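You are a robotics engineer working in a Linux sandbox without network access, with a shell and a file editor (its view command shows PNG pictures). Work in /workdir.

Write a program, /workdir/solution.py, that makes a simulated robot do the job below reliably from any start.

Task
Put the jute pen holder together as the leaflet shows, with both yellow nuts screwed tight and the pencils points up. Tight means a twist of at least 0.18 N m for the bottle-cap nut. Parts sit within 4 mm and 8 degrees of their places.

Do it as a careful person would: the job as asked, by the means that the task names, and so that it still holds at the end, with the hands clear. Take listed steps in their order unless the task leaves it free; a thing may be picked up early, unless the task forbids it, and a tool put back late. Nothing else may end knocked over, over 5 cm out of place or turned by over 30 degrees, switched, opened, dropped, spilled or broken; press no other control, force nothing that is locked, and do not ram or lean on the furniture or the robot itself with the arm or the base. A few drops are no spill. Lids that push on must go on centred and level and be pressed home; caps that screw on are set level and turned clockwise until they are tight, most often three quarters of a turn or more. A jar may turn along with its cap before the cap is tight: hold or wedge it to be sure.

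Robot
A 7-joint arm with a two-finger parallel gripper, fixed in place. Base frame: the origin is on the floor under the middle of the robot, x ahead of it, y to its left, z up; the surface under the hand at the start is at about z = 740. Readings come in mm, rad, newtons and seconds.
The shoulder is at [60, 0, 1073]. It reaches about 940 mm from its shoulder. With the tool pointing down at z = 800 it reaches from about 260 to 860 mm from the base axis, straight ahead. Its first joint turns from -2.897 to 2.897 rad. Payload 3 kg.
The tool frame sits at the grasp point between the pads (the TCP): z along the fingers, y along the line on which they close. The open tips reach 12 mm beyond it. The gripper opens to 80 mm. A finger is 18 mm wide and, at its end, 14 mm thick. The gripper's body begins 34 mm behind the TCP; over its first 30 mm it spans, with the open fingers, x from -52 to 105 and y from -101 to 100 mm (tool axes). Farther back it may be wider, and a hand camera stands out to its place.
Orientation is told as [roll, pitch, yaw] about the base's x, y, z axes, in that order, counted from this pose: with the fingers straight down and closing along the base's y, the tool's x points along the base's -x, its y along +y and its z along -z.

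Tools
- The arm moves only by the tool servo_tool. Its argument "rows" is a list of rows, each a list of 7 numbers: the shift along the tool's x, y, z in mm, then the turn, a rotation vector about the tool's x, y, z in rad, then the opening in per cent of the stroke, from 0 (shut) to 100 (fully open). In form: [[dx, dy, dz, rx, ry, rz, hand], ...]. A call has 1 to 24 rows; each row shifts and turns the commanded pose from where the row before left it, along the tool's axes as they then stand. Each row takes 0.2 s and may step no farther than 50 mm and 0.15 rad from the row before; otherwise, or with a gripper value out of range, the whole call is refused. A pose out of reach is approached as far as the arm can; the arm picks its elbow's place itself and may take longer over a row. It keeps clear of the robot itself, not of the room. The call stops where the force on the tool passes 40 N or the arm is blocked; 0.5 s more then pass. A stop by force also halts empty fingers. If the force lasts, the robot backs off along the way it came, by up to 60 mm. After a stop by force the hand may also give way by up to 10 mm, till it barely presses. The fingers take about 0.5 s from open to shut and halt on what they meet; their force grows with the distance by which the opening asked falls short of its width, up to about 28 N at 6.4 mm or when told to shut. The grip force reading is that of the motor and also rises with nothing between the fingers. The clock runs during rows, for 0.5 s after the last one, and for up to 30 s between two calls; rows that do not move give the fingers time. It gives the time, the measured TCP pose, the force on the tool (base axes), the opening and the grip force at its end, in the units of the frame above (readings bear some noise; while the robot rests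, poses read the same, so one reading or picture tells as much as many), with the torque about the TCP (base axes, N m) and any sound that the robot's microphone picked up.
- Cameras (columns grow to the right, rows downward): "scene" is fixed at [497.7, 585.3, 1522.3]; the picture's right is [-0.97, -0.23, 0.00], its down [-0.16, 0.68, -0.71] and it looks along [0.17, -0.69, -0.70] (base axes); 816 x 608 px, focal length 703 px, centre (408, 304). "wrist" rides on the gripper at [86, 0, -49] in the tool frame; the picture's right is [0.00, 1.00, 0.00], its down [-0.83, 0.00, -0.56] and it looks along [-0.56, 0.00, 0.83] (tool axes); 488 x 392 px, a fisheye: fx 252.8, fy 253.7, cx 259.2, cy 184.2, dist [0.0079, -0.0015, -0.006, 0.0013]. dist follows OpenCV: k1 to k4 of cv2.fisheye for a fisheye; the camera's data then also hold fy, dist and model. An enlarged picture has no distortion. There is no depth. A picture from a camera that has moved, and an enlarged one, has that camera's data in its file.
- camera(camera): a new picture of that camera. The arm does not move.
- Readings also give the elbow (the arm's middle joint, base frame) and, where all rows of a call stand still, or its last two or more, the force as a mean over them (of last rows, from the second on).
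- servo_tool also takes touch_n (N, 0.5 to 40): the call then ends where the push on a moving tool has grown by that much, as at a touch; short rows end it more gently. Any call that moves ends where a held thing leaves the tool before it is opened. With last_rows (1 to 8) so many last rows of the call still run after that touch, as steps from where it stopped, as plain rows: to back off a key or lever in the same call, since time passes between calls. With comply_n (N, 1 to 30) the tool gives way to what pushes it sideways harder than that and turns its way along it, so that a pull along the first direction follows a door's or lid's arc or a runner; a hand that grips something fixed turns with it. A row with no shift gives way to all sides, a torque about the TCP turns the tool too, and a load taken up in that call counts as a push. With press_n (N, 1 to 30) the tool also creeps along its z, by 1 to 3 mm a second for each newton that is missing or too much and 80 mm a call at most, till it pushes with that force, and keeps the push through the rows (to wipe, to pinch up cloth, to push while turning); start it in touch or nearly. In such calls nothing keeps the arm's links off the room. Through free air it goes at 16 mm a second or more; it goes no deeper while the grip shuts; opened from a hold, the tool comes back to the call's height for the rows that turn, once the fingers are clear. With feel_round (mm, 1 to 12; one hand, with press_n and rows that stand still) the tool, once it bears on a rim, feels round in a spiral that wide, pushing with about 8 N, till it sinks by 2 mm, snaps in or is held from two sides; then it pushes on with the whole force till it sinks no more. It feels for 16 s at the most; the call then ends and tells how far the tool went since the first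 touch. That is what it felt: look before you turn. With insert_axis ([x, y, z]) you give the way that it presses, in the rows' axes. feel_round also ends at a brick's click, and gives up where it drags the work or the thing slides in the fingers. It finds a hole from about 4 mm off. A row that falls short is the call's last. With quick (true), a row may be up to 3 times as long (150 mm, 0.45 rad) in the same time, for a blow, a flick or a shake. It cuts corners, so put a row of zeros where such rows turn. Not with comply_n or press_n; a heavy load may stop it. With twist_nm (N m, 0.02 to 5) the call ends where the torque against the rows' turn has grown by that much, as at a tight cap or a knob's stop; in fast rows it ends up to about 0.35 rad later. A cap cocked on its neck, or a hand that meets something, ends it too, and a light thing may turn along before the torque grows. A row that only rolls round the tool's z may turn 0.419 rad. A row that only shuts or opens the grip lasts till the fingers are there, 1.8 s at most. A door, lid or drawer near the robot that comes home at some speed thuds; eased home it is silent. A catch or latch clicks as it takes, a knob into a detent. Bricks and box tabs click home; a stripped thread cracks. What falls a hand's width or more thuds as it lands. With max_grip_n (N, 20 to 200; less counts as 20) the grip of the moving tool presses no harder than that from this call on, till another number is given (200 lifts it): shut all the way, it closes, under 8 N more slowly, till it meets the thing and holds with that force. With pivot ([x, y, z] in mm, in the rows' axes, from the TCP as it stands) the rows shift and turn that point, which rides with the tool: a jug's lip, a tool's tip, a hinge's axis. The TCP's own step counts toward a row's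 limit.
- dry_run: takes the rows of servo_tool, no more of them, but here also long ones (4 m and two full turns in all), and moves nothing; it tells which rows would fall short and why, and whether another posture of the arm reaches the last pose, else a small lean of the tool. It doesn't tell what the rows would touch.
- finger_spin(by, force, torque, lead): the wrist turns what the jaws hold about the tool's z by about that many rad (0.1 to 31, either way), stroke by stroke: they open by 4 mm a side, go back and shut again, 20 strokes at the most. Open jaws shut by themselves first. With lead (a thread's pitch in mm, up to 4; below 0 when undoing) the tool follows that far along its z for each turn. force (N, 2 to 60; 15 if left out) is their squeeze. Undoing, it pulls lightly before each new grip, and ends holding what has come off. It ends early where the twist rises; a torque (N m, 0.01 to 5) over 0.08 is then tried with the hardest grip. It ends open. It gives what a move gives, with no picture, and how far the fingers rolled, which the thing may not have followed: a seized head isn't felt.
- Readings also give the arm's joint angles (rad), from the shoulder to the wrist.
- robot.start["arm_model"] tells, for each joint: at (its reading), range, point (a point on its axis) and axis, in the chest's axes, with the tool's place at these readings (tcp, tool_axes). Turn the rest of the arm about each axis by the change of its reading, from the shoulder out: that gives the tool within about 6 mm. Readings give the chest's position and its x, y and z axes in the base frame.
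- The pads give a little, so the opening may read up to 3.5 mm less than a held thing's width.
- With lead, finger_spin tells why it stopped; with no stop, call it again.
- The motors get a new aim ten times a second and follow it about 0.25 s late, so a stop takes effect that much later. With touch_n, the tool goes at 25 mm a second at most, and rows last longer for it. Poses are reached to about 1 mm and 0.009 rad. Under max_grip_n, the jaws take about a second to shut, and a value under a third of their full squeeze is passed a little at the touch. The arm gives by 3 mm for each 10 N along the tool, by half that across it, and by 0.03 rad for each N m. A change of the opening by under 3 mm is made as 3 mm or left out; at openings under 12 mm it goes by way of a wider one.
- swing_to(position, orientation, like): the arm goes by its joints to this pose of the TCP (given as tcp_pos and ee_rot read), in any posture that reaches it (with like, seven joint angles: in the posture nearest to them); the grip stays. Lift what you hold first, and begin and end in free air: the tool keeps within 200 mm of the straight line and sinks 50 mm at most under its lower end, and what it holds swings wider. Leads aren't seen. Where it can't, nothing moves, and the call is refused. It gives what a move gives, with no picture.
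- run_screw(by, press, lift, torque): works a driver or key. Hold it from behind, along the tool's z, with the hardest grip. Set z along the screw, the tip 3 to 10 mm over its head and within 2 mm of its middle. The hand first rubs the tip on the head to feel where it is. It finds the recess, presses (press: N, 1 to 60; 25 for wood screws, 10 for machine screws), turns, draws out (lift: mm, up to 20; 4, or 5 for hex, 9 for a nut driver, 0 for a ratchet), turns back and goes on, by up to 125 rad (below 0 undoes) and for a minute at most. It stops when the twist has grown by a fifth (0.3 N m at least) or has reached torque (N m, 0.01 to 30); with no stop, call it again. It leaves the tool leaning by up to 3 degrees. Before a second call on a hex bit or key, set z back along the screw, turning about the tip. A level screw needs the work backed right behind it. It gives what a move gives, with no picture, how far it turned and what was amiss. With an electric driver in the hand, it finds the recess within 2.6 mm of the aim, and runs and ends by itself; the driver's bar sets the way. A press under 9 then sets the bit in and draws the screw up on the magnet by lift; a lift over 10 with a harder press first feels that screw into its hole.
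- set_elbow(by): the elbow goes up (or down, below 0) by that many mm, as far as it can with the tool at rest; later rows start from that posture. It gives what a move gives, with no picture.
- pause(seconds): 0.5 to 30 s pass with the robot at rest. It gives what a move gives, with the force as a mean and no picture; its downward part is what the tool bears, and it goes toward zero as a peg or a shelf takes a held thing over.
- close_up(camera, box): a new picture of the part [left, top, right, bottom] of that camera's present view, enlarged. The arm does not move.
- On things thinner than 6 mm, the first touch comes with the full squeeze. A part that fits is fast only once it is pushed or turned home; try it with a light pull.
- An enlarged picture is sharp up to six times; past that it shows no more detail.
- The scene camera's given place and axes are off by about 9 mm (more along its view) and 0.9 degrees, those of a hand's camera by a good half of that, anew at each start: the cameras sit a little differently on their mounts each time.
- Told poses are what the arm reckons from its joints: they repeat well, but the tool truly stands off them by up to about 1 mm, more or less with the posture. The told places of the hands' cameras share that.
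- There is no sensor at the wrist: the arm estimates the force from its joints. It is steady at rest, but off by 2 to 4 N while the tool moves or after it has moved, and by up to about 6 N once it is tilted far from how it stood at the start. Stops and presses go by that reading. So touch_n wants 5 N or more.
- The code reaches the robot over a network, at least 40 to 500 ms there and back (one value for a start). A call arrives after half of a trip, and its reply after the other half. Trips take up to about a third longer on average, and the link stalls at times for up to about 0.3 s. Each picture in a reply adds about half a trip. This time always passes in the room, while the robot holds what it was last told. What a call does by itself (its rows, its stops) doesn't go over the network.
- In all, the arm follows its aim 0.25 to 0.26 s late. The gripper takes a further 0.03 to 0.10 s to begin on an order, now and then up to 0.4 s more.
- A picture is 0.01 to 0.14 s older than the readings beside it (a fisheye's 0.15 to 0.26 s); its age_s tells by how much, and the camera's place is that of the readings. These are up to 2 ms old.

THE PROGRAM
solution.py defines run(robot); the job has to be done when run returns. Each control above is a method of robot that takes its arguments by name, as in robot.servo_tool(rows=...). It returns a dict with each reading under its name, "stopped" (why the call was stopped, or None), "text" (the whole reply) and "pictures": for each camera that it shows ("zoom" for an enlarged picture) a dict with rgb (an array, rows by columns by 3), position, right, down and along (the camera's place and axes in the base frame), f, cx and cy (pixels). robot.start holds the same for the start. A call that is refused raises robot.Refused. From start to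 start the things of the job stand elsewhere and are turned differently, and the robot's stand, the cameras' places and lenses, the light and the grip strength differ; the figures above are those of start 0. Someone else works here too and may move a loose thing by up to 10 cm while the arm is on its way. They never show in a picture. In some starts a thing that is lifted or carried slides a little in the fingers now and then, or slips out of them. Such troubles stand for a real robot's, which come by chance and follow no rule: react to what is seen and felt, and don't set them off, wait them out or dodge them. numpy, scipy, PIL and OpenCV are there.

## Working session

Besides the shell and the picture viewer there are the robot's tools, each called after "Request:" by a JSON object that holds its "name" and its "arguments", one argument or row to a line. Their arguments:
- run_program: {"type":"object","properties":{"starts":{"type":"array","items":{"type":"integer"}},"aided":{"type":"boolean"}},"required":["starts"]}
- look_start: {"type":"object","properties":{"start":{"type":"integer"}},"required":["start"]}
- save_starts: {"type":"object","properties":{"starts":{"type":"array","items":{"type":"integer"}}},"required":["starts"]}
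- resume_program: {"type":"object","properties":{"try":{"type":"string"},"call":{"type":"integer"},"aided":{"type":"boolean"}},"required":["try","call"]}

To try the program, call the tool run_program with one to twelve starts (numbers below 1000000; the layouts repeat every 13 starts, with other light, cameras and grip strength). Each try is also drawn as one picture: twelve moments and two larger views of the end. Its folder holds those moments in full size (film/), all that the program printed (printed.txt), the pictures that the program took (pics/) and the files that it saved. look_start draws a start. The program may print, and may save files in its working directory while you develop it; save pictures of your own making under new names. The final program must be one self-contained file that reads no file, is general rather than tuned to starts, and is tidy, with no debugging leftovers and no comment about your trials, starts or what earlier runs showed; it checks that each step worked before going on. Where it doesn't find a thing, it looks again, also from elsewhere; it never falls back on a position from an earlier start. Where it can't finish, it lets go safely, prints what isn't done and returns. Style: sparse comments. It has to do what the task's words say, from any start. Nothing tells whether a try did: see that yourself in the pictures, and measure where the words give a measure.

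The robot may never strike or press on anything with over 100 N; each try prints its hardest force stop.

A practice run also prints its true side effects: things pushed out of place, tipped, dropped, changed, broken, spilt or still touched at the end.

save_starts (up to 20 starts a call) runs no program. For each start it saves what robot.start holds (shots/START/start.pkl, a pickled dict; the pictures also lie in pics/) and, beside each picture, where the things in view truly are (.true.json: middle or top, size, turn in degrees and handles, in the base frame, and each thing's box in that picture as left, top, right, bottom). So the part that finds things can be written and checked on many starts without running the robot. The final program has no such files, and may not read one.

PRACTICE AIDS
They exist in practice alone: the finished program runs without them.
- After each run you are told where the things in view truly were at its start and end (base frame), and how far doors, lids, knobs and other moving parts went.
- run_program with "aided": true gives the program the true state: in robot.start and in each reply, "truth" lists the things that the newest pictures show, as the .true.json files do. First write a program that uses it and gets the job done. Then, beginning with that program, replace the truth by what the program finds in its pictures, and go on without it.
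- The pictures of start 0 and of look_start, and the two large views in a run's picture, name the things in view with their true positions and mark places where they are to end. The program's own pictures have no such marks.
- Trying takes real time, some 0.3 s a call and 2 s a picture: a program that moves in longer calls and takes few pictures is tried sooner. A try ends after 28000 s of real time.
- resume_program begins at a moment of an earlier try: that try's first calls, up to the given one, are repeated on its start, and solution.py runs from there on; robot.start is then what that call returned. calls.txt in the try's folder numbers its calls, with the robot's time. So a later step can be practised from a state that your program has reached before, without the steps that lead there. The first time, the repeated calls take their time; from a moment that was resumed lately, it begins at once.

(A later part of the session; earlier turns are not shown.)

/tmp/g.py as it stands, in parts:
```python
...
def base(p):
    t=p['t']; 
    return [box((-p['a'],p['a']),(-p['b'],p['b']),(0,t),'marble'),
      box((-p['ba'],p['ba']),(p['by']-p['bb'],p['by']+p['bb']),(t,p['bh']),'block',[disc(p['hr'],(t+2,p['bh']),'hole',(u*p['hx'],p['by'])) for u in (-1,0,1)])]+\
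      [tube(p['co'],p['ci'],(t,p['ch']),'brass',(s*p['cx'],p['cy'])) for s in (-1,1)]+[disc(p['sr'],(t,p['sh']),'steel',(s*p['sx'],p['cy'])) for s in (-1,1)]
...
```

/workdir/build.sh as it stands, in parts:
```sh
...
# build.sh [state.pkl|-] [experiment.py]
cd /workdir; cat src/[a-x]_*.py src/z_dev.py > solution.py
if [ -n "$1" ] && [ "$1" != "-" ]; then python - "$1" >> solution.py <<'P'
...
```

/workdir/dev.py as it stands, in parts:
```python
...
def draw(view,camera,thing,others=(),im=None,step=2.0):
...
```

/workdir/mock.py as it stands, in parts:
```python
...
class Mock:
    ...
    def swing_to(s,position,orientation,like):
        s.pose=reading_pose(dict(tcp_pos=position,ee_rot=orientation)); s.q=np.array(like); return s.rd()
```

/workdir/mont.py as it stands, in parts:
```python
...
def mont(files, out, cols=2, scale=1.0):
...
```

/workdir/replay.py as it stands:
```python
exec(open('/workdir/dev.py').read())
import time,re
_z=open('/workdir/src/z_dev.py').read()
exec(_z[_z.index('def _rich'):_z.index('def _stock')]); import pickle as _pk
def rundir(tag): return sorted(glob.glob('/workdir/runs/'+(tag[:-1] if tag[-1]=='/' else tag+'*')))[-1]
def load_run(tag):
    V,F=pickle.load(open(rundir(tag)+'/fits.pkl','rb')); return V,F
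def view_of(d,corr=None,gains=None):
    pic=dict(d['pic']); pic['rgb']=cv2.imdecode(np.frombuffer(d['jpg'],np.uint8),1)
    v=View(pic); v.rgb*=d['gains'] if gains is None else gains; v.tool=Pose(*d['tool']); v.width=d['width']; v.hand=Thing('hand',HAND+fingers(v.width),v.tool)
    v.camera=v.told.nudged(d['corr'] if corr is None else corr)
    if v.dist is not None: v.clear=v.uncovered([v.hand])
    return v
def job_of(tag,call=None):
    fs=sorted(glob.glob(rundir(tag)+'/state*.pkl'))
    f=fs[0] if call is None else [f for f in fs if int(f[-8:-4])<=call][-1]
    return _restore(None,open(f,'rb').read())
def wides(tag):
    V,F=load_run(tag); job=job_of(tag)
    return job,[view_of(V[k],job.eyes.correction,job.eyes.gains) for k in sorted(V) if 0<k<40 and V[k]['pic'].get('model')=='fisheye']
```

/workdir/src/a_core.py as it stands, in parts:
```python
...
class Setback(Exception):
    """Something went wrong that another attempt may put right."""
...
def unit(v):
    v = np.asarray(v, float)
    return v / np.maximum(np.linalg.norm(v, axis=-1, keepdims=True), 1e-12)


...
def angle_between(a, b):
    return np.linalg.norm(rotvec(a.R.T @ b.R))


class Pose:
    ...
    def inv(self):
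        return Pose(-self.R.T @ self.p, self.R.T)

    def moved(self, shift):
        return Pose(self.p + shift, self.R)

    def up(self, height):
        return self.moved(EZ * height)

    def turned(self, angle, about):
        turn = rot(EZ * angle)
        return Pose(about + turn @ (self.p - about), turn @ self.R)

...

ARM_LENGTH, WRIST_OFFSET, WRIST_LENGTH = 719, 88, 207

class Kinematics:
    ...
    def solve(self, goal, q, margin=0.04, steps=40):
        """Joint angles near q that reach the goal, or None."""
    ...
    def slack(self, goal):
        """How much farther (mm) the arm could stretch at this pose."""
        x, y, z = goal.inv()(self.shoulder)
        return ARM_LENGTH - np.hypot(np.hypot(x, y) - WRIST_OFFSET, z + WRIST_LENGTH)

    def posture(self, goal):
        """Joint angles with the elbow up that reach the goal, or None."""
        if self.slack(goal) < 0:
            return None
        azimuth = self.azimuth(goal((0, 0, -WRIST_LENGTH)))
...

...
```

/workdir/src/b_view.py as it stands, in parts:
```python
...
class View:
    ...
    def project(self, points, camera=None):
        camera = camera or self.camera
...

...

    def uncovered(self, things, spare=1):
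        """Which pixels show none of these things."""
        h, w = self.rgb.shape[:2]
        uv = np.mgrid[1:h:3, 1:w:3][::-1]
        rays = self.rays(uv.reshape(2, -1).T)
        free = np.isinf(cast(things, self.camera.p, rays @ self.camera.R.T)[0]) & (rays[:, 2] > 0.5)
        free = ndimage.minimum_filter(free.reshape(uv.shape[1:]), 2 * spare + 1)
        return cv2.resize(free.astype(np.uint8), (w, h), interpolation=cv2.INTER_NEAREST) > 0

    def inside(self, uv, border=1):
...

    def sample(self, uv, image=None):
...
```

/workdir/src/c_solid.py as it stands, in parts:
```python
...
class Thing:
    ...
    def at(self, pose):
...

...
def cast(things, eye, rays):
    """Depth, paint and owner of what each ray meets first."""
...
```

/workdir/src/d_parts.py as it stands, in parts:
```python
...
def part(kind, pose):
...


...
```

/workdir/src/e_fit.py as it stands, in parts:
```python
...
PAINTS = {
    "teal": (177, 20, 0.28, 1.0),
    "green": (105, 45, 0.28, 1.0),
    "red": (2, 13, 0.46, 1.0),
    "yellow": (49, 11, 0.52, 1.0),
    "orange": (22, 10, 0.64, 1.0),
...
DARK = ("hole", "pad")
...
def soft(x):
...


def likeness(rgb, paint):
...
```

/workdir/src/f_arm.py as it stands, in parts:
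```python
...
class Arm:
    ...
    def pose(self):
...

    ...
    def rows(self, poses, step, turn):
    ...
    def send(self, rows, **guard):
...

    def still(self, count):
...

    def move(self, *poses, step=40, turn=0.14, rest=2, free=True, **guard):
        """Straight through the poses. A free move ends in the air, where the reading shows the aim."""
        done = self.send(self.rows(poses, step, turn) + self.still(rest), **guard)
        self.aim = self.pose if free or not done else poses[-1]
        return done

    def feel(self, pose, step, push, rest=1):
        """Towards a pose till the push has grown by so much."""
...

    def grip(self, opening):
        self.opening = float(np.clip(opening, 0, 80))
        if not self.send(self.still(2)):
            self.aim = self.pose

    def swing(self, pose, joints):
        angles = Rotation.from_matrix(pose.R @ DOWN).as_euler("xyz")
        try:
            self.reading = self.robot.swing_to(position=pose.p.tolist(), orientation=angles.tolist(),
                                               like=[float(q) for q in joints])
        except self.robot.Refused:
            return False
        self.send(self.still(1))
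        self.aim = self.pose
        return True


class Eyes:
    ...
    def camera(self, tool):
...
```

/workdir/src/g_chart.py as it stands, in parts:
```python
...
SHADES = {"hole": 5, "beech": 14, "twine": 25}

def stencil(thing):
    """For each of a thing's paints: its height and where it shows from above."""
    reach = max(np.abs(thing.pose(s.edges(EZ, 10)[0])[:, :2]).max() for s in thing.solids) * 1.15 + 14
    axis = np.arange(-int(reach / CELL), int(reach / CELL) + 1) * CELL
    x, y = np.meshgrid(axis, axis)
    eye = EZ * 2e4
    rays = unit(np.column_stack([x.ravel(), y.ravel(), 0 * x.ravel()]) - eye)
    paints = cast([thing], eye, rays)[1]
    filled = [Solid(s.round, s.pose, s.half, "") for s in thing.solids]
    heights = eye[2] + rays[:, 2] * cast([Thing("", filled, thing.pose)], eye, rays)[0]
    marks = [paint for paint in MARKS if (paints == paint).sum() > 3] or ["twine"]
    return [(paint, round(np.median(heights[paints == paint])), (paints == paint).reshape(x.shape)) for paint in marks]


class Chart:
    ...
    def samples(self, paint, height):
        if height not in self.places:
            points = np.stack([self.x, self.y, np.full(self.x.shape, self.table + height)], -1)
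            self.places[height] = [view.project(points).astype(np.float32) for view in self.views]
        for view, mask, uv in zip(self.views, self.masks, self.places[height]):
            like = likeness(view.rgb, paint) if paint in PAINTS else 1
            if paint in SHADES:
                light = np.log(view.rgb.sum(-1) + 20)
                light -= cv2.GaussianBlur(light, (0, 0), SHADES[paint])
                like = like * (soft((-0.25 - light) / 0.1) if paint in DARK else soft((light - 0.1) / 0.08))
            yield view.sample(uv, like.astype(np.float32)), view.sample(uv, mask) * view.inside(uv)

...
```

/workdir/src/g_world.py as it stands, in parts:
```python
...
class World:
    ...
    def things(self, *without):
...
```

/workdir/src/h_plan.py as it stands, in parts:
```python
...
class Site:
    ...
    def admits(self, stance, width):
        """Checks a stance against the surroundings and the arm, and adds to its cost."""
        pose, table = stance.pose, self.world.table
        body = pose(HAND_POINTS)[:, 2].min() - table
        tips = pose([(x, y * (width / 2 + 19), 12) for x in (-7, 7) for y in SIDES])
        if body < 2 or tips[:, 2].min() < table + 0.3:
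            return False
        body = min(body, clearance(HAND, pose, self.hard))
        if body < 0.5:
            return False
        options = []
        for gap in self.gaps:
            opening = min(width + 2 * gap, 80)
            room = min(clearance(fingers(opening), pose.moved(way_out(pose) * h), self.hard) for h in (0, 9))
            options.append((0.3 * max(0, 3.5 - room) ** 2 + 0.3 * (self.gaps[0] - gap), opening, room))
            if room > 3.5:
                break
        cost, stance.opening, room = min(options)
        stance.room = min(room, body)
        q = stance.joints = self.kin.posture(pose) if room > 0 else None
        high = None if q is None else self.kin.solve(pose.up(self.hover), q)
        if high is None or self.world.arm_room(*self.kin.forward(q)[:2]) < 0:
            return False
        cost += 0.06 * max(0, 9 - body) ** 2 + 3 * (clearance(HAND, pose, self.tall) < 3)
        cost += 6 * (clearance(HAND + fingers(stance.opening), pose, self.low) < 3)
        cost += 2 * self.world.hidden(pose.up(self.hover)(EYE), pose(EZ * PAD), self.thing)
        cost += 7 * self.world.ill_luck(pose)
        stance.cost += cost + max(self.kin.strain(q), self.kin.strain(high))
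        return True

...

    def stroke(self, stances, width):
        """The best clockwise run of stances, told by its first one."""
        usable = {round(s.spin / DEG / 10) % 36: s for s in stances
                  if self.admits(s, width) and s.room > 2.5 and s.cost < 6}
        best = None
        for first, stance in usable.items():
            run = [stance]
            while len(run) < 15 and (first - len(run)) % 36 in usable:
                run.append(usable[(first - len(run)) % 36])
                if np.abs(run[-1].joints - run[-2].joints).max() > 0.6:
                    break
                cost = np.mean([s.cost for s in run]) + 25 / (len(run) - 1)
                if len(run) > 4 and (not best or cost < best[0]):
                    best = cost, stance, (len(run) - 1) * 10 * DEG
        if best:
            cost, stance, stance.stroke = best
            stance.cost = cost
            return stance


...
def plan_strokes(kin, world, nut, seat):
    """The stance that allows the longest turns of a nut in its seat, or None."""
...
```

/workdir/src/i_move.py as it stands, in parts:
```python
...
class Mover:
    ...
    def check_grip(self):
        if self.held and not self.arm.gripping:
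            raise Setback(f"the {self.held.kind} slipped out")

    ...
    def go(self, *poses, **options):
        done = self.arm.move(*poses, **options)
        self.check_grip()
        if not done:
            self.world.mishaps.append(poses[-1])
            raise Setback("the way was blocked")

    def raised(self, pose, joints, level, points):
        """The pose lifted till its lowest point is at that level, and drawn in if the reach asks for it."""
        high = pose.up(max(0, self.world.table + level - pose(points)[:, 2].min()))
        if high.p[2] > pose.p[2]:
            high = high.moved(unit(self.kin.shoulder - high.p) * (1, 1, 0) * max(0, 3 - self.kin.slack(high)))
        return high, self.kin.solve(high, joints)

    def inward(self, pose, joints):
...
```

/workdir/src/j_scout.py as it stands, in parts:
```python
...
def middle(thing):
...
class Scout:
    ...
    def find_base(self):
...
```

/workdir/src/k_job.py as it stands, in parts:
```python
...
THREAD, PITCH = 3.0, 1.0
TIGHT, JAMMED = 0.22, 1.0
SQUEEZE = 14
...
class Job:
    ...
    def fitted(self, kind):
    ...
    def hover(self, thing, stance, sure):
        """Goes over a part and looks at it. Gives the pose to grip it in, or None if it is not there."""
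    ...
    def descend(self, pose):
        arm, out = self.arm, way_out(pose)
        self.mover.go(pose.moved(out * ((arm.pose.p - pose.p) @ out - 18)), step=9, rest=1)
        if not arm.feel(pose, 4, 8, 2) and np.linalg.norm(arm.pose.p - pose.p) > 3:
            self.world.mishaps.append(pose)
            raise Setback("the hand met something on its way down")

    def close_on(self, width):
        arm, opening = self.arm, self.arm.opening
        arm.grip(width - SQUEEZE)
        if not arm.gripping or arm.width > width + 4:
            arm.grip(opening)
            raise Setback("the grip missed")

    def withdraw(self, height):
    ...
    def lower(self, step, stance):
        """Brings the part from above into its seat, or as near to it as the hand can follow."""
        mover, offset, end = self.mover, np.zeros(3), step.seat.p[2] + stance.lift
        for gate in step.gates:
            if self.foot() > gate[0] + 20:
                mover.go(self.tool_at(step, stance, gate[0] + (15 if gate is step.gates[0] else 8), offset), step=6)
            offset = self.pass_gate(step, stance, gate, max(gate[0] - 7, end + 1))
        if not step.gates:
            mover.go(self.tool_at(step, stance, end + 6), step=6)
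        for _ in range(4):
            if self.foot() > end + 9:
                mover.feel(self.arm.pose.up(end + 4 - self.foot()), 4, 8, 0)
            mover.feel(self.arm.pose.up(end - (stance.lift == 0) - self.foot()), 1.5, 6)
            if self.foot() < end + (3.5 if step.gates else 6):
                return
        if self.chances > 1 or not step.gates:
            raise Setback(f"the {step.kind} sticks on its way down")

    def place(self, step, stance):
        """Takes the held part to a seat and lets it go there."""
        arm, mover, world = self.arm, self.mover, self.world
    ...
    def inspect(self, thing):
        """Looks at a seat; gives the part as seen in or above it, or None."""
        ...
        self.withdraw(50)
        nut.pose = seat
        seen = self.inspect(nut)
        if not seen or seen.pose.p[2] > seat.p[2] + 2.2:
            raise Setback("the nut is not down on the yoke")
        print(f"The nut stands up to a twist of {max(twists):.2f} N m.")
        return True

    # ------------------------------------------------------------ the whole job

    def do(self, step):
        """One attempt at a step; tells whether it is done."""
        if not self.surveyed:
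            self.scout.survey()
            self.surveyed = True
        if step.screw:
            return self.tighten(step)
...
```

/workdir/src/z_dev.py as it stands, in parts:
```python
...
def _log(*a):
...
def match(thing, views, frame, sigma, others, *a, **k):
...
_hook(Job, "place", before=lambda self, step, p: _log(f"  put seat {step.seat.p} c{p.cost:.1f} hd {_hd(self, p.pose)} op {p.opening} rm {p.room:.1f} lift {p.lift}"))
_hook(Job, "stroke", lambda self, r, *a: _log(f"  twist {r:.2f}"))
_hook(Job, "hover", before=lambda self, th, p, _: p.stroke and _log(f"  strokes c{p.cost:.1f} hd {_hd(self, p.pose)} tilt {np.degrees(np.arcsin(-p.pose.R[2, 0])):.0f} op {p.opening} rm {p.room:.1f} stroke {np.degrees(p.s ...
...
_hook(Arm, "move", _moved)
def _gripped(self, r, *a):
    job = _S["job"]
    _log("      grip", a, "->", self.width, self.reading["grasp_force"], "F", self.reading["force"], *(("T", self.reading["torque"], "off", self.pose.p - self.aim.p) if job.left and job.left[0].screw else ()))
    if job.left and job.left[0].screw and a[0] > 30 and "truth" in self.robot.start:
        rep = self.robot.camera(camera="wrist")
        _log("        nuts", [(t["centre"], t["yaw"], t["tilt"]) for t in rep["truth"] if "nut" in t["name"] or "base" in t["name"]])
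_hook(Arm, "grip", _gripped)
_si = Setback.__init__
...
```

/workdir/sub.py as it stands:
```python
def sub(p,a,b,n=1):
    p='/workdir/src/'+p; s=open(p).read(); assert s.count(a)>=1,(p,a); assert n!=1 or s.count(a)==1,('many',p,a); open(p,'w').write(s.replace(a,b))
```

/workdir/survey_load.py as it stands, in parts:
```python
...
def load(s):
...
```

```bash
cd /workdir; cat > x1.py <<'E'
from sub import sub
sub('a_core.py','ARM_LENGTH, WRIST_OFFSET, WRIST_LENGTH = 719, 88, 207','ARM_STRETCHED, ARM_FOLDED, WRIST_OFFSET, WRIST_LENGTH = 719, 235, 88, 207')
sub('a_core.py','''        """How much farther (mm) the arm could stretch at this pose."""
        x, y, z = goal.inv()(self.shoulder)
        return ARM_LENGTH - np.hypot(np.hypot(x, y) - WRIST_OFFSET, z + WRIST_LENGTH)
''','''        """How much farther (mm) the arm could stretch or fold at this pose."""
        x, y, z = goal.inv()(self.shoulder)
        length = np.hypot(np.hypot(x, y) - WRIST_OFFSET, z + WRIST_LENGTH)
        return min(ARM_STRETCHED - length, length - ARM_FOLDED)
''')
sub('h_plan.py','''        q = stance.joints = self.kin.posture(pose) if room > 0 else None
''','''        q = stance.joints = self.kin.posture(pose) if room > 0 and self.kin.slack(pose.up(self.hover)) > 0 else None
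''')
sub('i_move.py','''        """The pose lifted till its lowest point is at that level, and drawn in if the reach asks for it."""
        high = pose.up(max(0, self.world.table + level - pose(points)[:, 2].min()))
        if high.p[2] > pose.p[2]:
            high = high.moved(unit(self.kin.shoulder - high.p) * (1, 1, 0) * max(0, 3 - self.kin.slack(high)))
        return high, self.kin.solve(high, joints)
''','''        """The pose lifted till its lowest point is at that level, and moved in or out if the reach asks for it."""
        high = pose.up(max(0, self.world.table + level - pose(points)[:, 2].min()))
        outward = (high.p - self.kin.shoulder) * (1, 1, 0)
        for _ in range(40):
            if high.p[2] > pose.p[2] and self.kin.slack(high) < 3:
                high = high.moved(unit(outward) * 4 * np.sign(550 - np.linalg.norm(outward)))
        return high, self.kin.solve(high, joints)
''')
sub('i_move.py','''        if not done:
            self.world.mishaps''','''        if not done or np.linalg.norm(self.arm.pose.p - poses[-1].p) > 6:
            self.world.mishaps''')
sub('i_move.py','''        if self.held and not self.arm.gripping:
            raise''','''        if self.held and not self.arm.holds():
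            raise''')
sub('k_job.py','''        if not arm.feel(pose, 4, 8, 2) and np.linalg.norm(arm.pose.p - pose.p) > 3:
''','''        arm.feel(pose, 4, 8, 2)
        if np.linalg.norm(arm.pose.p - pose.p) > 3.5:
''')
sub('f_arm.py','''    def move(self, *poses, step=40, turn=0.14, rest=2, free=True, **guard):
        """Straight through the poses. A free move ends in the air, where the reading shows the aim."""
        done = self.send(self.rows(poses, step, turn) + self.still(rest), **guard)
        self.aim = self.pose if free or not done else poses[-1]
        return done
''','''    def holds(self):
        """A soft thing gives in the grip, so a slack grip is read a second time."""
        if not self.gripping:
            self.grip(self.opening)
        return self.gripping

    def false_alarm(self):
        return "left the tool" in (self.reading["stopped"] or "") and self.holds()

    def move(self, *poses, step=40, turn=0.14, rest=2, free=True, **guard):
        """Straight through the poses. A free move ends in the air, where the reading shows the aim."""
        for _ in range(4):
            done = self.send(self.rows(poses, step, turn) + self.still(rest), **guard)
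            self.aim = self.pose if free or not done else poses[-1]
            if not self.false_alarm():
                break
            poses = poses[np.argmin([np.linalg.norm(pose.p - self.aim.p) for pose in poses]):]
        return done
''')
sub('f_arm.py','''    def grip(self, opening):
        self.opening = float(np.clip(opening, 0, 80))
        if not self.send(self.still(2)):
            self.aim = self.pose
''','''    def grip(self, opening, **limit):
        self.opening = float(np.clip(opening, 0, 80))
        for _ in range(3):
            if self.send(self.still(2), **limit):
                break
            self.aim = self.pose
''')
sub('f_arm.py','''        try:
            self.reading = self.robot.swing_to(position=pose.p.tolist(), orientation=angles.tolist(),
                                               like=[float(q) for q in joints])
        except self.robot.Refused:
            return False
        self.send(self.still(1))
''','''        for _ in range(4):
            try:
                self.reading = self.robot.swing_to(position=pose.p.tolist(), orientation=angles.tolist(),
                                                   like=[float(q) for q in joints])
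            except self.robot.Refused:
                return False
            self.aim = self.pose
            if not self.false_alarm():
                break
        self.send(self.still(1))
''')
s=open('src/k_job.py').read()
a=s.index('    def stroke(self'); b=s.index('    # ------------------------------------------------------------ the whole job')
s=s[:a]+'''    def stroke(self, home, stance, axis, testing):
        """Grips the nut, turns it and lets go. A testing stroke begins slowly and tells whether the nut is tight."""
        arm = self.arm

        def arc(end, step, press=0):
            start = angle_between(home, arm.aim)
            angles = np.linspace(start, end, int(abs(end - start) / step) + 2)[1:]
            return [home.turned(-angle, axis).up(-press) for angle in angles]

        if angle_between(home, arm.pose) > 0.05:
            self.mover.go(*arc(0, 0.145), turn=0.149, rest=1)
        if np.linalg.norm((arm.pose.p - home.p)[:2]) > 0.9:
            self.mover.go(home, rest=1)
        self.close_on(30, max_grip_n=30)
        tight = testing and not arm.move(*arc(0.3, 0.03), rest=0, free=False, twist_nm=TIGHT)
        # The hand springs back after a stop, so it always goes on clockwise, with the pads slipping if need be.
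        self.mover.go(*arc(0.55 if tight else stance.stroke, 0.06 if tight else 0.145, press=1),
                      turn=0.149, rest=0, free=False, twist_nm=JAMMED)
        arm.grip(stance.opening, max_grip_n=200)
        return tight

    def tighten(self, step):
        """Turns the last nut down its stud till it has stood up to the test twist twice running."""
        nut, seat = self.world.fitted[-1], self.world.base.pose * step.seat
        stance = plan_strokes(self.arm.kin, self.world, nut, seat)
        if not stance:
            raise Setback("there is no room to turn the nut")
        stance.pose = nut.pose * seat.inv() * stance.pose
        home = self.hover(nut, stance, 0.35)
        if home is None:
            self.scout.find_base()
            raise Setback("the nut is not to be seen on its stud")
        self.descend(home)
        full, passed = THREAD / PITCH * 2 * np.pi, 0
        while passed < 2:
            if step.turned > 2 * full:
                step.turned = 1.5 * full
                raise Setback("the nut does not come tight")
            passed = passed + 1 if self.stroke(home, stance, nut.pose.p, step.turned > 0.85 * full) else 0
            sunk = PITCH * np.clip(full - step.turned, 0, stance.stroke) / (2 * np.pi)
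            step.turned, home, nut.pose = step.turned + stance.stroke, home.up(-sunk), nut.pose.up(-sunk)
        self.withdraw(50)
        nut.pose = seat
        seen = self.inspect(nut)
        if not seen or seen.pose.p[2] > seat.p[2] + 2.2:
            raise Setback("the nut is not down on the yoke")
        return True

'''+s[b:]
open('src/k_job.py','w').write(s)
sub('k_job.py','TIGHT, JAMMED = 0.22, 1.0','TIGHT, JAMMED = 0.27, 1.3')
sub('k_job.py','''    def close_on(self, width):
        arm, opening = self.arm, self.arm.opening
        arm.grip(width - SQUEEZE)
        if not arm.gripping or''','''    def close_on(self, width, **limit):
        arm, opening = self.arm, self.arm.opening
        arm.grip(width - SQUEEZE, **limit)
        if not arm.holds() or''')
sub('z_dev.py','''_log(f"  twist {r:.2f}")''','''_log(f"  twist {'T' if r else '-' if a[-1] else '.'}")''')
sub('z_dev.py','''    if job.left and job.left[0].screw and a[0] > 30 and "truth" in self.robot.start:
        rep = self.robot.camera(camera="wrist")
        _log("        nuts", [(t["centre"], t["yaw"], t["tilt"]) for t in rep["truth"] if "nut" in t["name"] or "base" in t["name"]])
''','')
sub('z_dev.py','def _gripped(self, r, *a):','def _gripped(self, r, *a, **k):')
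sub('b_view.py','''    def uncovered(self, things, spare=1):
        """Which pixels show none of these things."""
        h, w = self.rgb.shape[:2]
        uv = np.mgrid[1:h:3, 1:w:3][::-1]
        rays = self.rays(uv.reshape(2, -1).T)
        free = np.isinf(cast(things, self.camera.p, rays @ self.camera.R.T)[0]) & (rays[:, 2] > 0.5)
        free = ndimage.minimum_filter(free.reshape(uv.shape[1:]), 2 * spare + 1)
        return cv2.resize(free.astype(np.uint8), (w, h), interpolation=cv2.INTER_NEAREST) > 0
''','''    def render(self, things):
        """Depth and paint of these things at every third pixel."""
        h, w = self.rgb.shape[:2]
        uv = np.mgrid[1:h:3, 1:w:3][::-1]
        rays = self.rays(uv.reshape(2, -1).T)
        depth, paint, _ = cast(things, self.camera.p, rays @ self.camera.R.T)
        return np.where(rays[:, 2] > 0.5, depth, 0).reshape(uv.shape[1:]), paint.reshape(uv.shape[1:])

    def uncovered(self, things, spare=1):
        """Which pixels show none of these things."""
        free = ndimage.minimum_filter(np.isinf(self.render(things)[0]), 2 * spare + 1)
        return cv2.resize(free.astype(np.uint8), self.rgb.shape[1::-1], interpolation=cv2.INTER_NEAREST) > 0
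''')
E
python x1.py; ./build.sh; python - <<'E'
import pickle
s=pickle.load(open('/workdir/shots/0/start.pkl','rb')); print(s.keys())
import json,glob
print(json.load(open(glob.glob('/workdir/shots/0/pics/*scene.true.json')[0])))
E
```

```text
built
dict_keys(['stopped', 'text', 'clock', 'tcp_pos', 'ee_rot', 'force', 'torque', 'grip_width', 'grasp_force', 'joint angles', 'elbow', 'chest position', 'chest axes', 'pictures', 'arm_model'])
{'time_s': 0.0, 'things': [{'name': 'marble pen holder base', 'centre': [678.0, -79.0, 773.0], 'size': [250.0, 110.0, 66.0], 'yaw': -136.0, 'tilt': 0, 'foot_top_z': [740.0, 806.0], 'box': [299, 281, 484, 404]}, {'name': 'tall twine-wound can', 'centre': [806.0, 162.0, 798.0], 'size': [50.0, 50.0, 117.0], 'yaw': -94.0, 'tilt': 0, 'foot_top_z': [740.0, 857.0], 'box': [212, 393, 268, 481]}, {'name': 'short twine-wound can', 'centre': [900.0, 121.0, 775.0], 'size': [50.0, 50.0, 70.0], 'yaw': -110.0, 'tilt': 0, 'foot_top_z': [740.0, 810.0], 'box': [163, 376, 213, 439]}, {'name': 'white cotton reel', 'centre': [697.0, 173.0, 757.0], 'size': [27.0, 27.0, 34.0], 'yaw': -174.0, 'tilt': 0, 'foot_top_z': [740.0, 774.0], 'box': [315, 467, 339, 501]}, {'name': 'white cotton reel', 'centre': [531.0, -177.0, 757.0], 'size': [27.0, 27.0, 34.0], 'yaw': 7.0, 'tilt': 0, 'foot_top_z': [740.0, 774.0], 'box': [492, 295, 512, 323]}, {'name': 'plywood yoke', 'centre': [764.0, -166.0, 758.0], 'size': [242.0, 68.0, 5.0], 'yaw': -134.0, 'tilt': 0, 'foot_top_z': [756.0, 761.0], 'box': [281, 255, 422, 322]}, {'name': 'red bangle', 'centre': [350.0, -275.0, 746.0], 'size': [60.0, 60.0, 12.0], 'yaw': -34.0, 'tilt': 0, 'foot_top_z': [740.0, 752.0], 'box': [604, 277, 643, 307]}, {'name': 'green bangle', 'centre': [675.0, -253.0, 746.0], 'size': [60.0, 60.0, 12.0], 'yaw':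 59.0, 'tilt': 0, 'foot_top_z': [740.0, 752.0], 'box': [406, 252, 439, 281]}, {'name': 'green bangle', 'centre': [418.0, -29.0, 746.0], 'size': [60.0, 60.0, 12.0], 'yaw': 107.0, 'tilt': 0, 'foot_top_z': [740.0, 752.0], 'box': [546, 385, 591, 425]}, {'name': 'red bangle', 'centre': [680.0, -404.0, 746.0], 'size': [60.0, 60.0, 12.0], 'yaw': -27.0, 'tilt': 0, 'foot_top_z': [740.0, 752.0], 'box': [420, 199, 454, 224]}, {'name': 'orange divider', 'centre': [879.0, 8.0, 772.0], 'size': [50.0, 4.0, 56.0], 'yaw': -134.0, 'tilt': 0, 'foot_top_z': [744.0, 800.0], 'box': [218, 328, 255, 364]}, {'name': 'blue divider', 'centre': [911.0, -23.0, 772.0], 'size': [50.0, 4.0, 56.0], 'yaw': -134.0, 'tilt': 0, 'foot_top_z': [744.0, 800.0], 'box': [207, 308, 242, 344]}, {'name': 'red colouring pencil', 'centre': [594.0, -307.0, 758.0], 'size': [7.0, 7.0, 135.0], 'yaw': 136.0, 'tilt': 90, 'foot_top_z': [753.0, 762.0], 'box': [442, 235, 507, 264]}, {'name': 'yellow colouring pencil', 'centre': [617.0, -333.0, 758.0], 'size': [7.0, 7.0, 135.0], 'yaw': -44.0, 'tilt': 90, 'foot_top_z': [753.0, 762.0], 'box': [431, 223, 497, 252]}, {'name': 'blue colouring pencil', 'centre': [567.0, -281.0, 758.0], 'size': [7.0, 7.0, 135.0], 'yaw': -44.0, 'tilt': 90, 'foot_top_z': [753.0, 762.0], 'box': [455, 247, 522, 278]}, {'name': 'bottle-cap nut', 'centre': [494.0, 71.0, 747.0], 'size': [30.0, 30.0, 15.0], 'yaw': -160.0, 'tilt': 0, 'foot_top_z': [740.0, 755.0], 'box': [490, 441, 515, 466]}]}
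```

```bash
cd /workdir; cat > x1.py <<'E'
from sub import sub
sub('g_chart.py','''            like = likeness(view.rgb, paint) if paint in PAINTS else 1
            if paint in SHADES:
                light = np.log(view.rgb.sum(-1) + 20)
                light -= cv2.GaussianBlur(light, (0, 0), SHADES[paint])
                like = like * (soft((-0.25 - light) / 0.1) if paint in DARK else soft((light - 0.1) / 0.08))
            yield view.sample(uv, like.astype(np.float32)), view''','''            yield view.sample(uv, mark(view, paint)), view''')
sub('g_chart.py','''def stencil(thing):''','''def mark(view, paint):
    like = likeness(view.rgb, paint) if paint in PAINTS else 1
    if paint in SHADES:
        light = np.log(view.rgb.sum(-1) + 20)
        light -= cv2.GaussianBlur(light, (0, 0), SHADES[paint] * (4 if view.dist is None else 1))
        like = like * (soft((-0.25 - light) / 0.1) if paint in DARK else soft((light - 0.1) / 0.08))
    return like.astype(np.float32)


def stencil(thing):''')
open('src/g_chart.py','a').write('''

class Silhouette:
    """Where a view shows a part's paints that the known things do not account for."""

    ALIKE = {"red": "copper", "orange": "copper", "copper": "red", "yellow": "brass", "thread": "marble"}

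    def __init__(self, view, thing, others):
        paints = {shape.paint for solid in thing.solids for shape in (solid, *solid.holes)} - {"", "hole", "cedar"}
        depth, known = view.render([view.hand, *others])
        doubtful = np.isin(known, ["paper", *paints, *(self.ALIKE.get(paint, paint) for paint in paints)])
        self.depth, doubtful = (cv2.resize(image.astype(np.float32), view.rgb.shape[1::-1])
                                for image in (np.minimum(depth, 1e3), ndimage.binary_dilation(doubtful)))
        like = np.max([mark(view, paint) for paint in paints], 0) * (1 - 0.65 * doubtful)
        self.view, self.like = view, 0.85 * like + 0.15 * cv2.GaussianBlur(like, (0, 0), view.f[0] / 60)

    def score(self, points):
        uv = self.view.project(points)
        hidden = self.view.sample(uv, self.depth) < np.linalg.norm(points - self.view.camera.p, axis=-1) - 3
        return np.where(hidden | ~self.view.inside(uv), 0.3, self.view.sample(uv, self.like))


def tumble(thing, views, others, centre, reach, count):
    """The likeliest poses, with scores, of a part that may lean any way above a place on the table."""
    rng = np.random.default_rng(len(views))
    silhouettes = [Silhouette(view, thing, others) for view in views]
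    points = rng.permutation(np.vstack([s.cloud for s in thing.solids if s.paint not in ("", "cedar")]))[:70]
    pivot = points.mean(0)

    def score(places):
        return np.mean([s.score(places) for s in silhouettes], 0) * (places[..., 2] > centre[2] - 2)

    def rate(turns, places):
        return score((points - pivot) @ turns.transpose(0, 2, 1) + places[:, None]).mean(1)

    seeds = centre + rng.uniform((-reach, -reach, 0), (reach, reach, 160), (600, 600, 3))
    seeds = seeds.reshape(-1, 3)[np.argsort(-score(seeds).ravel())[:500]]
    turns = Rotation.from_quat(rng.normal(size=(6000, 4))).as_matrix()
    places = rng.choice(seeds, len(turns)) - np.einsum("nij,nj->ni", turns, rng.choice(points - pivot, len(turns)))
    scores = rate(turns, places)
    for size in np.geomspace(700, 150, 70):
        keep = np.argsort(-scores)[:int(size)]
        turns, places, scores = turns[keep], places[keep], scores[keep]
        steps = rng.normal(size=(len(keep), 6)) * rng.uniform(0, size / 700, (len(keep), 1))
        tried = Rotation.from_rotvec(0.3 * steps[:, :3]).as_matrix() @ turns, places + 9 * steps[:, 3:]
        rated = rate(*tried)
        better = rated > scores
        turns[better], places[better], scores[better] = tried[0][better], tried[1][better], rated[better]
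    found = []
    for _ in range(count):
        i = scores.argmax()
        found.append((scores[i], Pose(places[i] - turns[i] @ pivot, turns[i])))
        scores[(np.linalg.norm(places - places[i], axis=1) < 15) & (np.abs(turns[:, :, 2] @ turns[i, :, 2]) > 0.96)] = 0
    return found
''')
E
python x1.py; cat > t_tum.py <<'E'
exec(open('replay.py').read())
np.set_printoptions(precision=2,suppress=True,linewidth=200)
tag,kind=sys.argv[1]+'/',sys.argv[2]; calls=[int(c) for c in sys.argv[3].split(',')]; c=np.array([float(x) for x in sys.argv[4].split(',')]+[740]); reach=float(sys.argv[5])
V,F=load_run(tag); job=job_of(tag,calls[0]); views=[view_of(V[k]) for k in calls]
others=job.world.things()
t=time.time(); th=part(kind,Pose())
found=tumble(th,views,others,c,reach,5); print(time.time()-t)
res=[]
for s,p in found:
    g=th.at(p); seen,share=match(g,views,Pose(middle(g)),(5,5,5,.15,.15,.15),others,None,(4,2.5,1.2,.8) if views[0].dist is None else (5,4,3))
    print(round(s,2),middle(g),round(np.degrees(p.lean)),'->',middle(seen),round(np.degrees(seen.pose.lean)),round(share,2)); res.append((share,seen))
seen=max(res,key=lambda r:r[0])[1]
ims=[]
for v in views:
    ims+=[cv2.resize(draw(v,v.camera,seen,[v.hand,*others]),(488,488)),cv2.resize(cv2.cvtColor((Silhouette(v,th,others).like*255).astype(np.uint8),cv2.COLOR_GRAY2BGR),(488,488))]
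mont(ims,'v/a.png',4,.8)
E
export OMP_NUM_THREADS=1; python t_tum.py 019_start51 yoke 187,230 600,300 120; python - <<'E'
exec(open('/workdir/replay.py').read())
V,F=load_run('019_start51/'); print([k for k in V if 180<k<230 and V[k]['pic'].get('model')=='fisheye'])
E
python t_tum.py 019_start51 yoke 185,192 600,300 330
```

```text
0.9797136783599854
0.84 [617.2  292.58 760.06] 34 -> [615.2  288.92 755.26] 22 0.72
0.76 [608.1  301.71 789.47] 64 -> [608.77 303.08 792.86] 64 0.15
0.73 [615.81 295.73 750.88] 8 -> [615.15 288.98 755.11] 22 0.72
0.73 [616.21 287.16 769.51] 44 -> [616.29 286.74 769.56] 42 0.12
0.72 [610.54 289.92 756.35] 13 -> [615.01 288.8  755.84] 23 0.69
[185, 191, 195, 199, 203, 207, 211, 224]Traceback (most recent call last):
  File "/workdir/t_tum.py", line 4, in <module>
    V,F=load_run(tag); job=job_of(tag,calls[0]); views=[view_of(V[k]) for k in calls]
                                                                ~^^^
KeyError: 192
```

View /workdir/v/a.png

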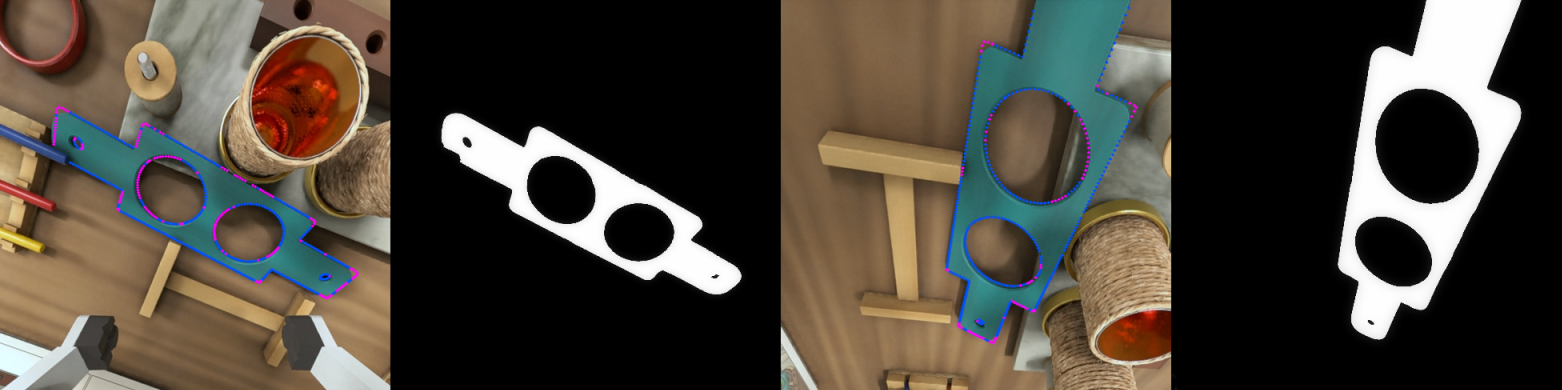

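```bash
cd /workdir && wc -l src/*.py && cat build.sh && cat src/a_core.py src/b_view.py
```

```text
   166 src/a_core.py
    65 src/b_view.py
   142 src/c_solid.py
    87 src/d_parts.py
   212 src/e_fit.py
   142 src/f_arm.py
   136 src/g_chart.py
    77 src/g_world.py
   215 src/h_plan.py
   110 src/i_move.py
   306 src/j_scout.py
   465 src/k_job.py
   150 src/z_dev.py
  2273 total
#!/bin/bash
# build.sh [state.pkl|-] [experiment.py]
cd /workdir; cat src/[a-x]_*.py src/z_dev.py > solution.py
if [ -n "$1" ] && [ "$1" != "-" ]; then python - "$1" >> solution.py <<'P'
import sys,base64,zlib,re
print('_RESUME=(%d,%r)'%(int(re.findall(r'state(\d+)',sys.argv[1])[0]),base64.b64encode(zlib.compress(open(sys.argv[1],'rb').read())).decode()))
P
fi
[ -n "$2" ] && cat "$2" >> solution.py
python -c "import ast;ast.parse(open('/workdir/solution.py').read())" && echo built
"""Assembles the jute pen holder: cans, reels, yoke, nuts, bangles, dividers, pencils."""
import functools
import itertools

import cv2
import numpy as np
from scipy import ndimage
from scipy.spatial import cKDTree
from scipy.spatial.transform import Rotation

EX, EY, EZ = np.eye(3)
DOWN = np.diag([-1.0, 1.0, -1.0])
DEG = np.pi / 180


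class Setback(Exception):
    """Something went wrong that another attempt may put right."""


# ---------------------------------------------------------------- geometry

def unit(v):
    v = np.asarray(v, float)
    return v / np.maximum(np.linalg.norm(v, axis=-1, keepdims=True), 1e-12)


def wrap(angle):
    return (angle + np.pi) % (2 * np.pi) - np.pi


def rot(vector):
    x, y, z = vector
    angle = (x * x + y * y + z * z) ** 0.5
    if angle < 1e-12:
        return np.eye(3)
    k = np.array([[0, -z, y], [z, 0, -x], [-y, x, 0]]) / angle
    return np.eye(3) + np.sin(angle) * k + (1 - np.cos(angle)) * (k @ k)


def rotvec(matrix):
    return Rotation.from_matrix(matrix).as_rotvec()


def angle_between(a, b):
    return np.linalg.norm(rotvec(a.R.T @ b.R))


class Pose:
    def __init__(self, p=(0, 0, 0), R=None):
        self.p = np.array(p, float)
        self.R = np.eye(3) if R is None else np.array(R, float)

    def __mul__(self, other):
        return Pose(self.p + self.R @ other.p, self.R @ other.R)

    def __call__(self, points):
        return np.asarray(points, float) @ self.R.T + self.p

    def inv(self):
        return Pose(-self.R.T @ self.p, self.R.T)

    def moved(self, shift):
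        return Pose(self.p + shift, self.R)

    def up(self, height):
        return self.moved(EZ * height)

    def turned(self, angle, about):
        turn = rot(EZ * angle)
        return Pose(about + turn @ (self.p - about), turn @ self.R)

    def nudged(self, d):
        return self * Pose(d[:3], rot(d[3:6]))

    @property
    def yaw(self):
        return np.arctan2(self.R[1, 0], self.R[0, 0])

    @property
    def lean(self):
        return np.arccos(np.clip(abs(self.R[2, 2]), 0, 1))


def flat(x, y, z, yaw=0.0):
    return Pose((x, y, z), rot(EZ * yaw))


def tool_axes(yaw, tilt=0.0, roll=0.0):
    """Fingers down; a positive tilt lowers the camera's side."""
    return rot(EZ * yaw) @ rot(-EY * tilt) @ rot(EX * roll) @ DOWN


def reading_pose(reading):
    return Pose(reading["tcp_pos"], Rotation.from_euler("xyz", reading["ee_rot"]).as_matrix() @ DOWN)


# ---------------------------------------------------------------- kinematics

ARM_STRETCHED, ARM_FOLDED, WRIST_OFFSET, WRIST_LENGTH = 719, 235, 88, 207


class Kinematics:
    def __init__(self, start):
        model = start["arm_model"]
        chest = Pose(start["chest position"], np.array(start["chest axes"]).T)
        self.at = np.array(model["at"])
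        self.range = np.array(model["range"])
        self.range[3, 0] = 0.45
        self.points = chest(model["point"])
        self.axes = unit(np.array(model["axis"]) @ chest.R.T)
        self.tool = reading_pose(start)
        self.shoulder = self.points[0]

    def forward(self, q):
        """The tool's pose and each joint's point and axis."""
        R, t = np.eye(3), np.zeros(3)
        points, axes = np.empty((7, 3)), np.empty((7, 3))
        for i in range(7):
            points[i], axes[i] = R @ self.points[i] + t, R @ self.axes[i]
            turn = rot(self.axes[i] * (q[i] - self.at[i]))
            t = t + R @ (self.points[i] - turn @ self.points[i])
            R = R @ turn
        return Pose(t, R) * self.tool, points, axes

    def solve(self, goal, q, margin=0.04, steps=40):
        """Joint angles near q that reach the goal, or None."""
        q = np.array(q, float)
        low, high = self.range[:, 0] + margin, self.range[:, 1] - margin
        for _ in range(steps):
            pose, points, axes = self.forward(q)
            error = np.r_[(goal.p - pose.p) / 300, rotvec(goal.R @ pose.R.T)]
            if np.abs(error).max() < 1e-3:
                return q
            jacobian = np.vstack([np.cross(axes, pose.p - points).T / 300, axes.T])
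            free = np.ones(7, bool)
            for _ in range(3):
                part = jacobian * free
                step = part.T @ np.linalg.solve(part @ part.T + 1e-3 * np.eye(6), error)
                stuck = ((q <= low) & (step < 0)) | ((q >= high) & (step > 0))
                if not stuck.any():
                    break
                free &= ~stuck
            q = np.clip(q + step * min(1, 0.4 / max(np.abs(step).max(), 1e-9)), low, high)
        return None

    def azimuth(self, point):
        return np.arctan2(point[1] - self.shoulder[1], point[0] - self.shoulder[0])

    def slack(self, goal):
        """How much farther (mm) the arm could stretch or fold at this pose."""
        x, y, z = goal.inv()(self.shoulder)
        length = np.hypot(np.hypot(x, y) - WRIST_OFFSET, z + WRIST_LENGTH)
        return min(ARM_STRETCHED - length, length - ARM_FOLDED)

    def posture(self, goal):
        """Joint angles with the elbow up that reach the goal, or None."""
        if self.slack(goal) < 0:
            return None
        azimuth = self.azimuth(goal((0, 0, -WRIST_LENGTH)))
        roll = wrap(azimuth - np.arctan2(-goal.R[0, 1], goal.R[1, 1]) + 0.78) - 0.78
        return self.solve(goal, [azimuth, 0, 0, 2.1, 0, 1.0, np.clip(roll, -3.5, 1.95)])

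    def strain(self, q):
        """Grows as a joint nears its limit."""
        room = np.minimum(q - self.range[:, 0], self.range[:, 1] - q)
        return 8 * np.maximum(0, 0.25 - np.delete(room, 3)).sum()


# ---------------------------------------------------------------- pictures

class View:
    """A picture, the camera's told pose and, for the wrist camera, the tool's pose."""

    def __init__(self, picture, mount=None, width=None):
        self.rgb = np.asarray(picture["rgb"])[..., :3].astype(np.float32)
        u, _, vt = np.linalg.svd(np.array([picture["right"], picture["down"], picture["along"]]).T)
        self.told = Pose(picture["position"], u @ vt)
        self.camera = self.told
        self.tool = self.told * mount.inv() if mount else None
        self.width = width
        self.f = np.array([picture["f"], picture.get("fy", picture["f"])])
        self.centre = np.array([picture["cx"], picture["cy"]])
        self.dist = picture.get("dist") if picture.get("model") == "fisheye" else None

    def pixels(self, local):
        """Pixel coordinates of points given in the camera's axes."""
        if self.dist is None:
            xy = local[..., :2] / np.maximum(local[..., 2:], 1e-3)
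        else:
            r = np.maximum(np.linalg.norm(local[..., :2], axis=-1, keepdims=True), 1e-9)
            t = np.arctan2(r, local[..., 2:])
            xy = local[..., :2] / r * t * np.polyval([*self.dist[::-1], 1], t * t)
        return xy * self.f + self.centre - 0.5

    def project(self, points, camera=None):
        camera = camera or self.camera
        return self.pixels((np.asarray(points, float) - camera.p) @ camera.R)

    def rays(self, uv):
        """Directions of pixels in the camera's axes."""
        xy = (uv + 0.5 - self.centre) / self.f
        if self.dist is None:
            return unit(np.column_stack([xy, np.ones(len(xy))]))
        r = np.maximum(np.linalg.norm(xy, axis=1), 1e-9)
        t = np.linspace(0, 1.5, 200)
        t = np.interp(r, t * np.polyval([*self.dist[::-1], 1], t * t), t)
        return np.column_stack([xy / r[:, None] * np.sin(t)[:, None], np.cos(t)])

    def render(self, things):
        """Depth and paint of these things at every third pixel."""
        h, w = self.rgb.shape[:2]
        uv = np.mgrid[1:h:3, 1:w:3][::-1]
        rays = self.rays(uv.reshape(2, -1).T)
        depth, paint, _ = cast(things, self.camera.p, rays @ self.camera.R.T)
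        return np.where(rays[:, 2] > 0.5, depth, 0).reshape(uv.shape[1:]), paint.reshape(uv.shape[1:])

    def uncovered(self, things, spare=1):
        """Which pixels show none of these things."""
        free = ndimage.minimum_filter(np.isinf(self.render(things)[0]), 2 * spare + 1)
        return cv2.resize(free.astype(np.uint8), self.rgb.shape[1::-1], interpolation=cv2.INTER_NEAREST) > 0

    def inside(self, uv, border=1):
        h, w = self.rgb.shape[:2]
        u, v = uv[..., 0], uv[..., 1]
        return (u >= border) & (v >= border) & (u <= w - 1 - border) & (v <= h - 1 - border)

    def sample(self, uv, image=None):
        image = self.rgb if image is None else image
        grid = np.clip(uv, -1e4, 1e4).astype(np.float32).reshape(-1, uv.shape[-2], 2)
        out = cv2.remap(image, grid, None, cv2.INTER_LINEAR, borderMode=cv2.BORDER_REPLICATE)
        return out.reshape(uv.shape[:-1] + image.shape[2:])
```

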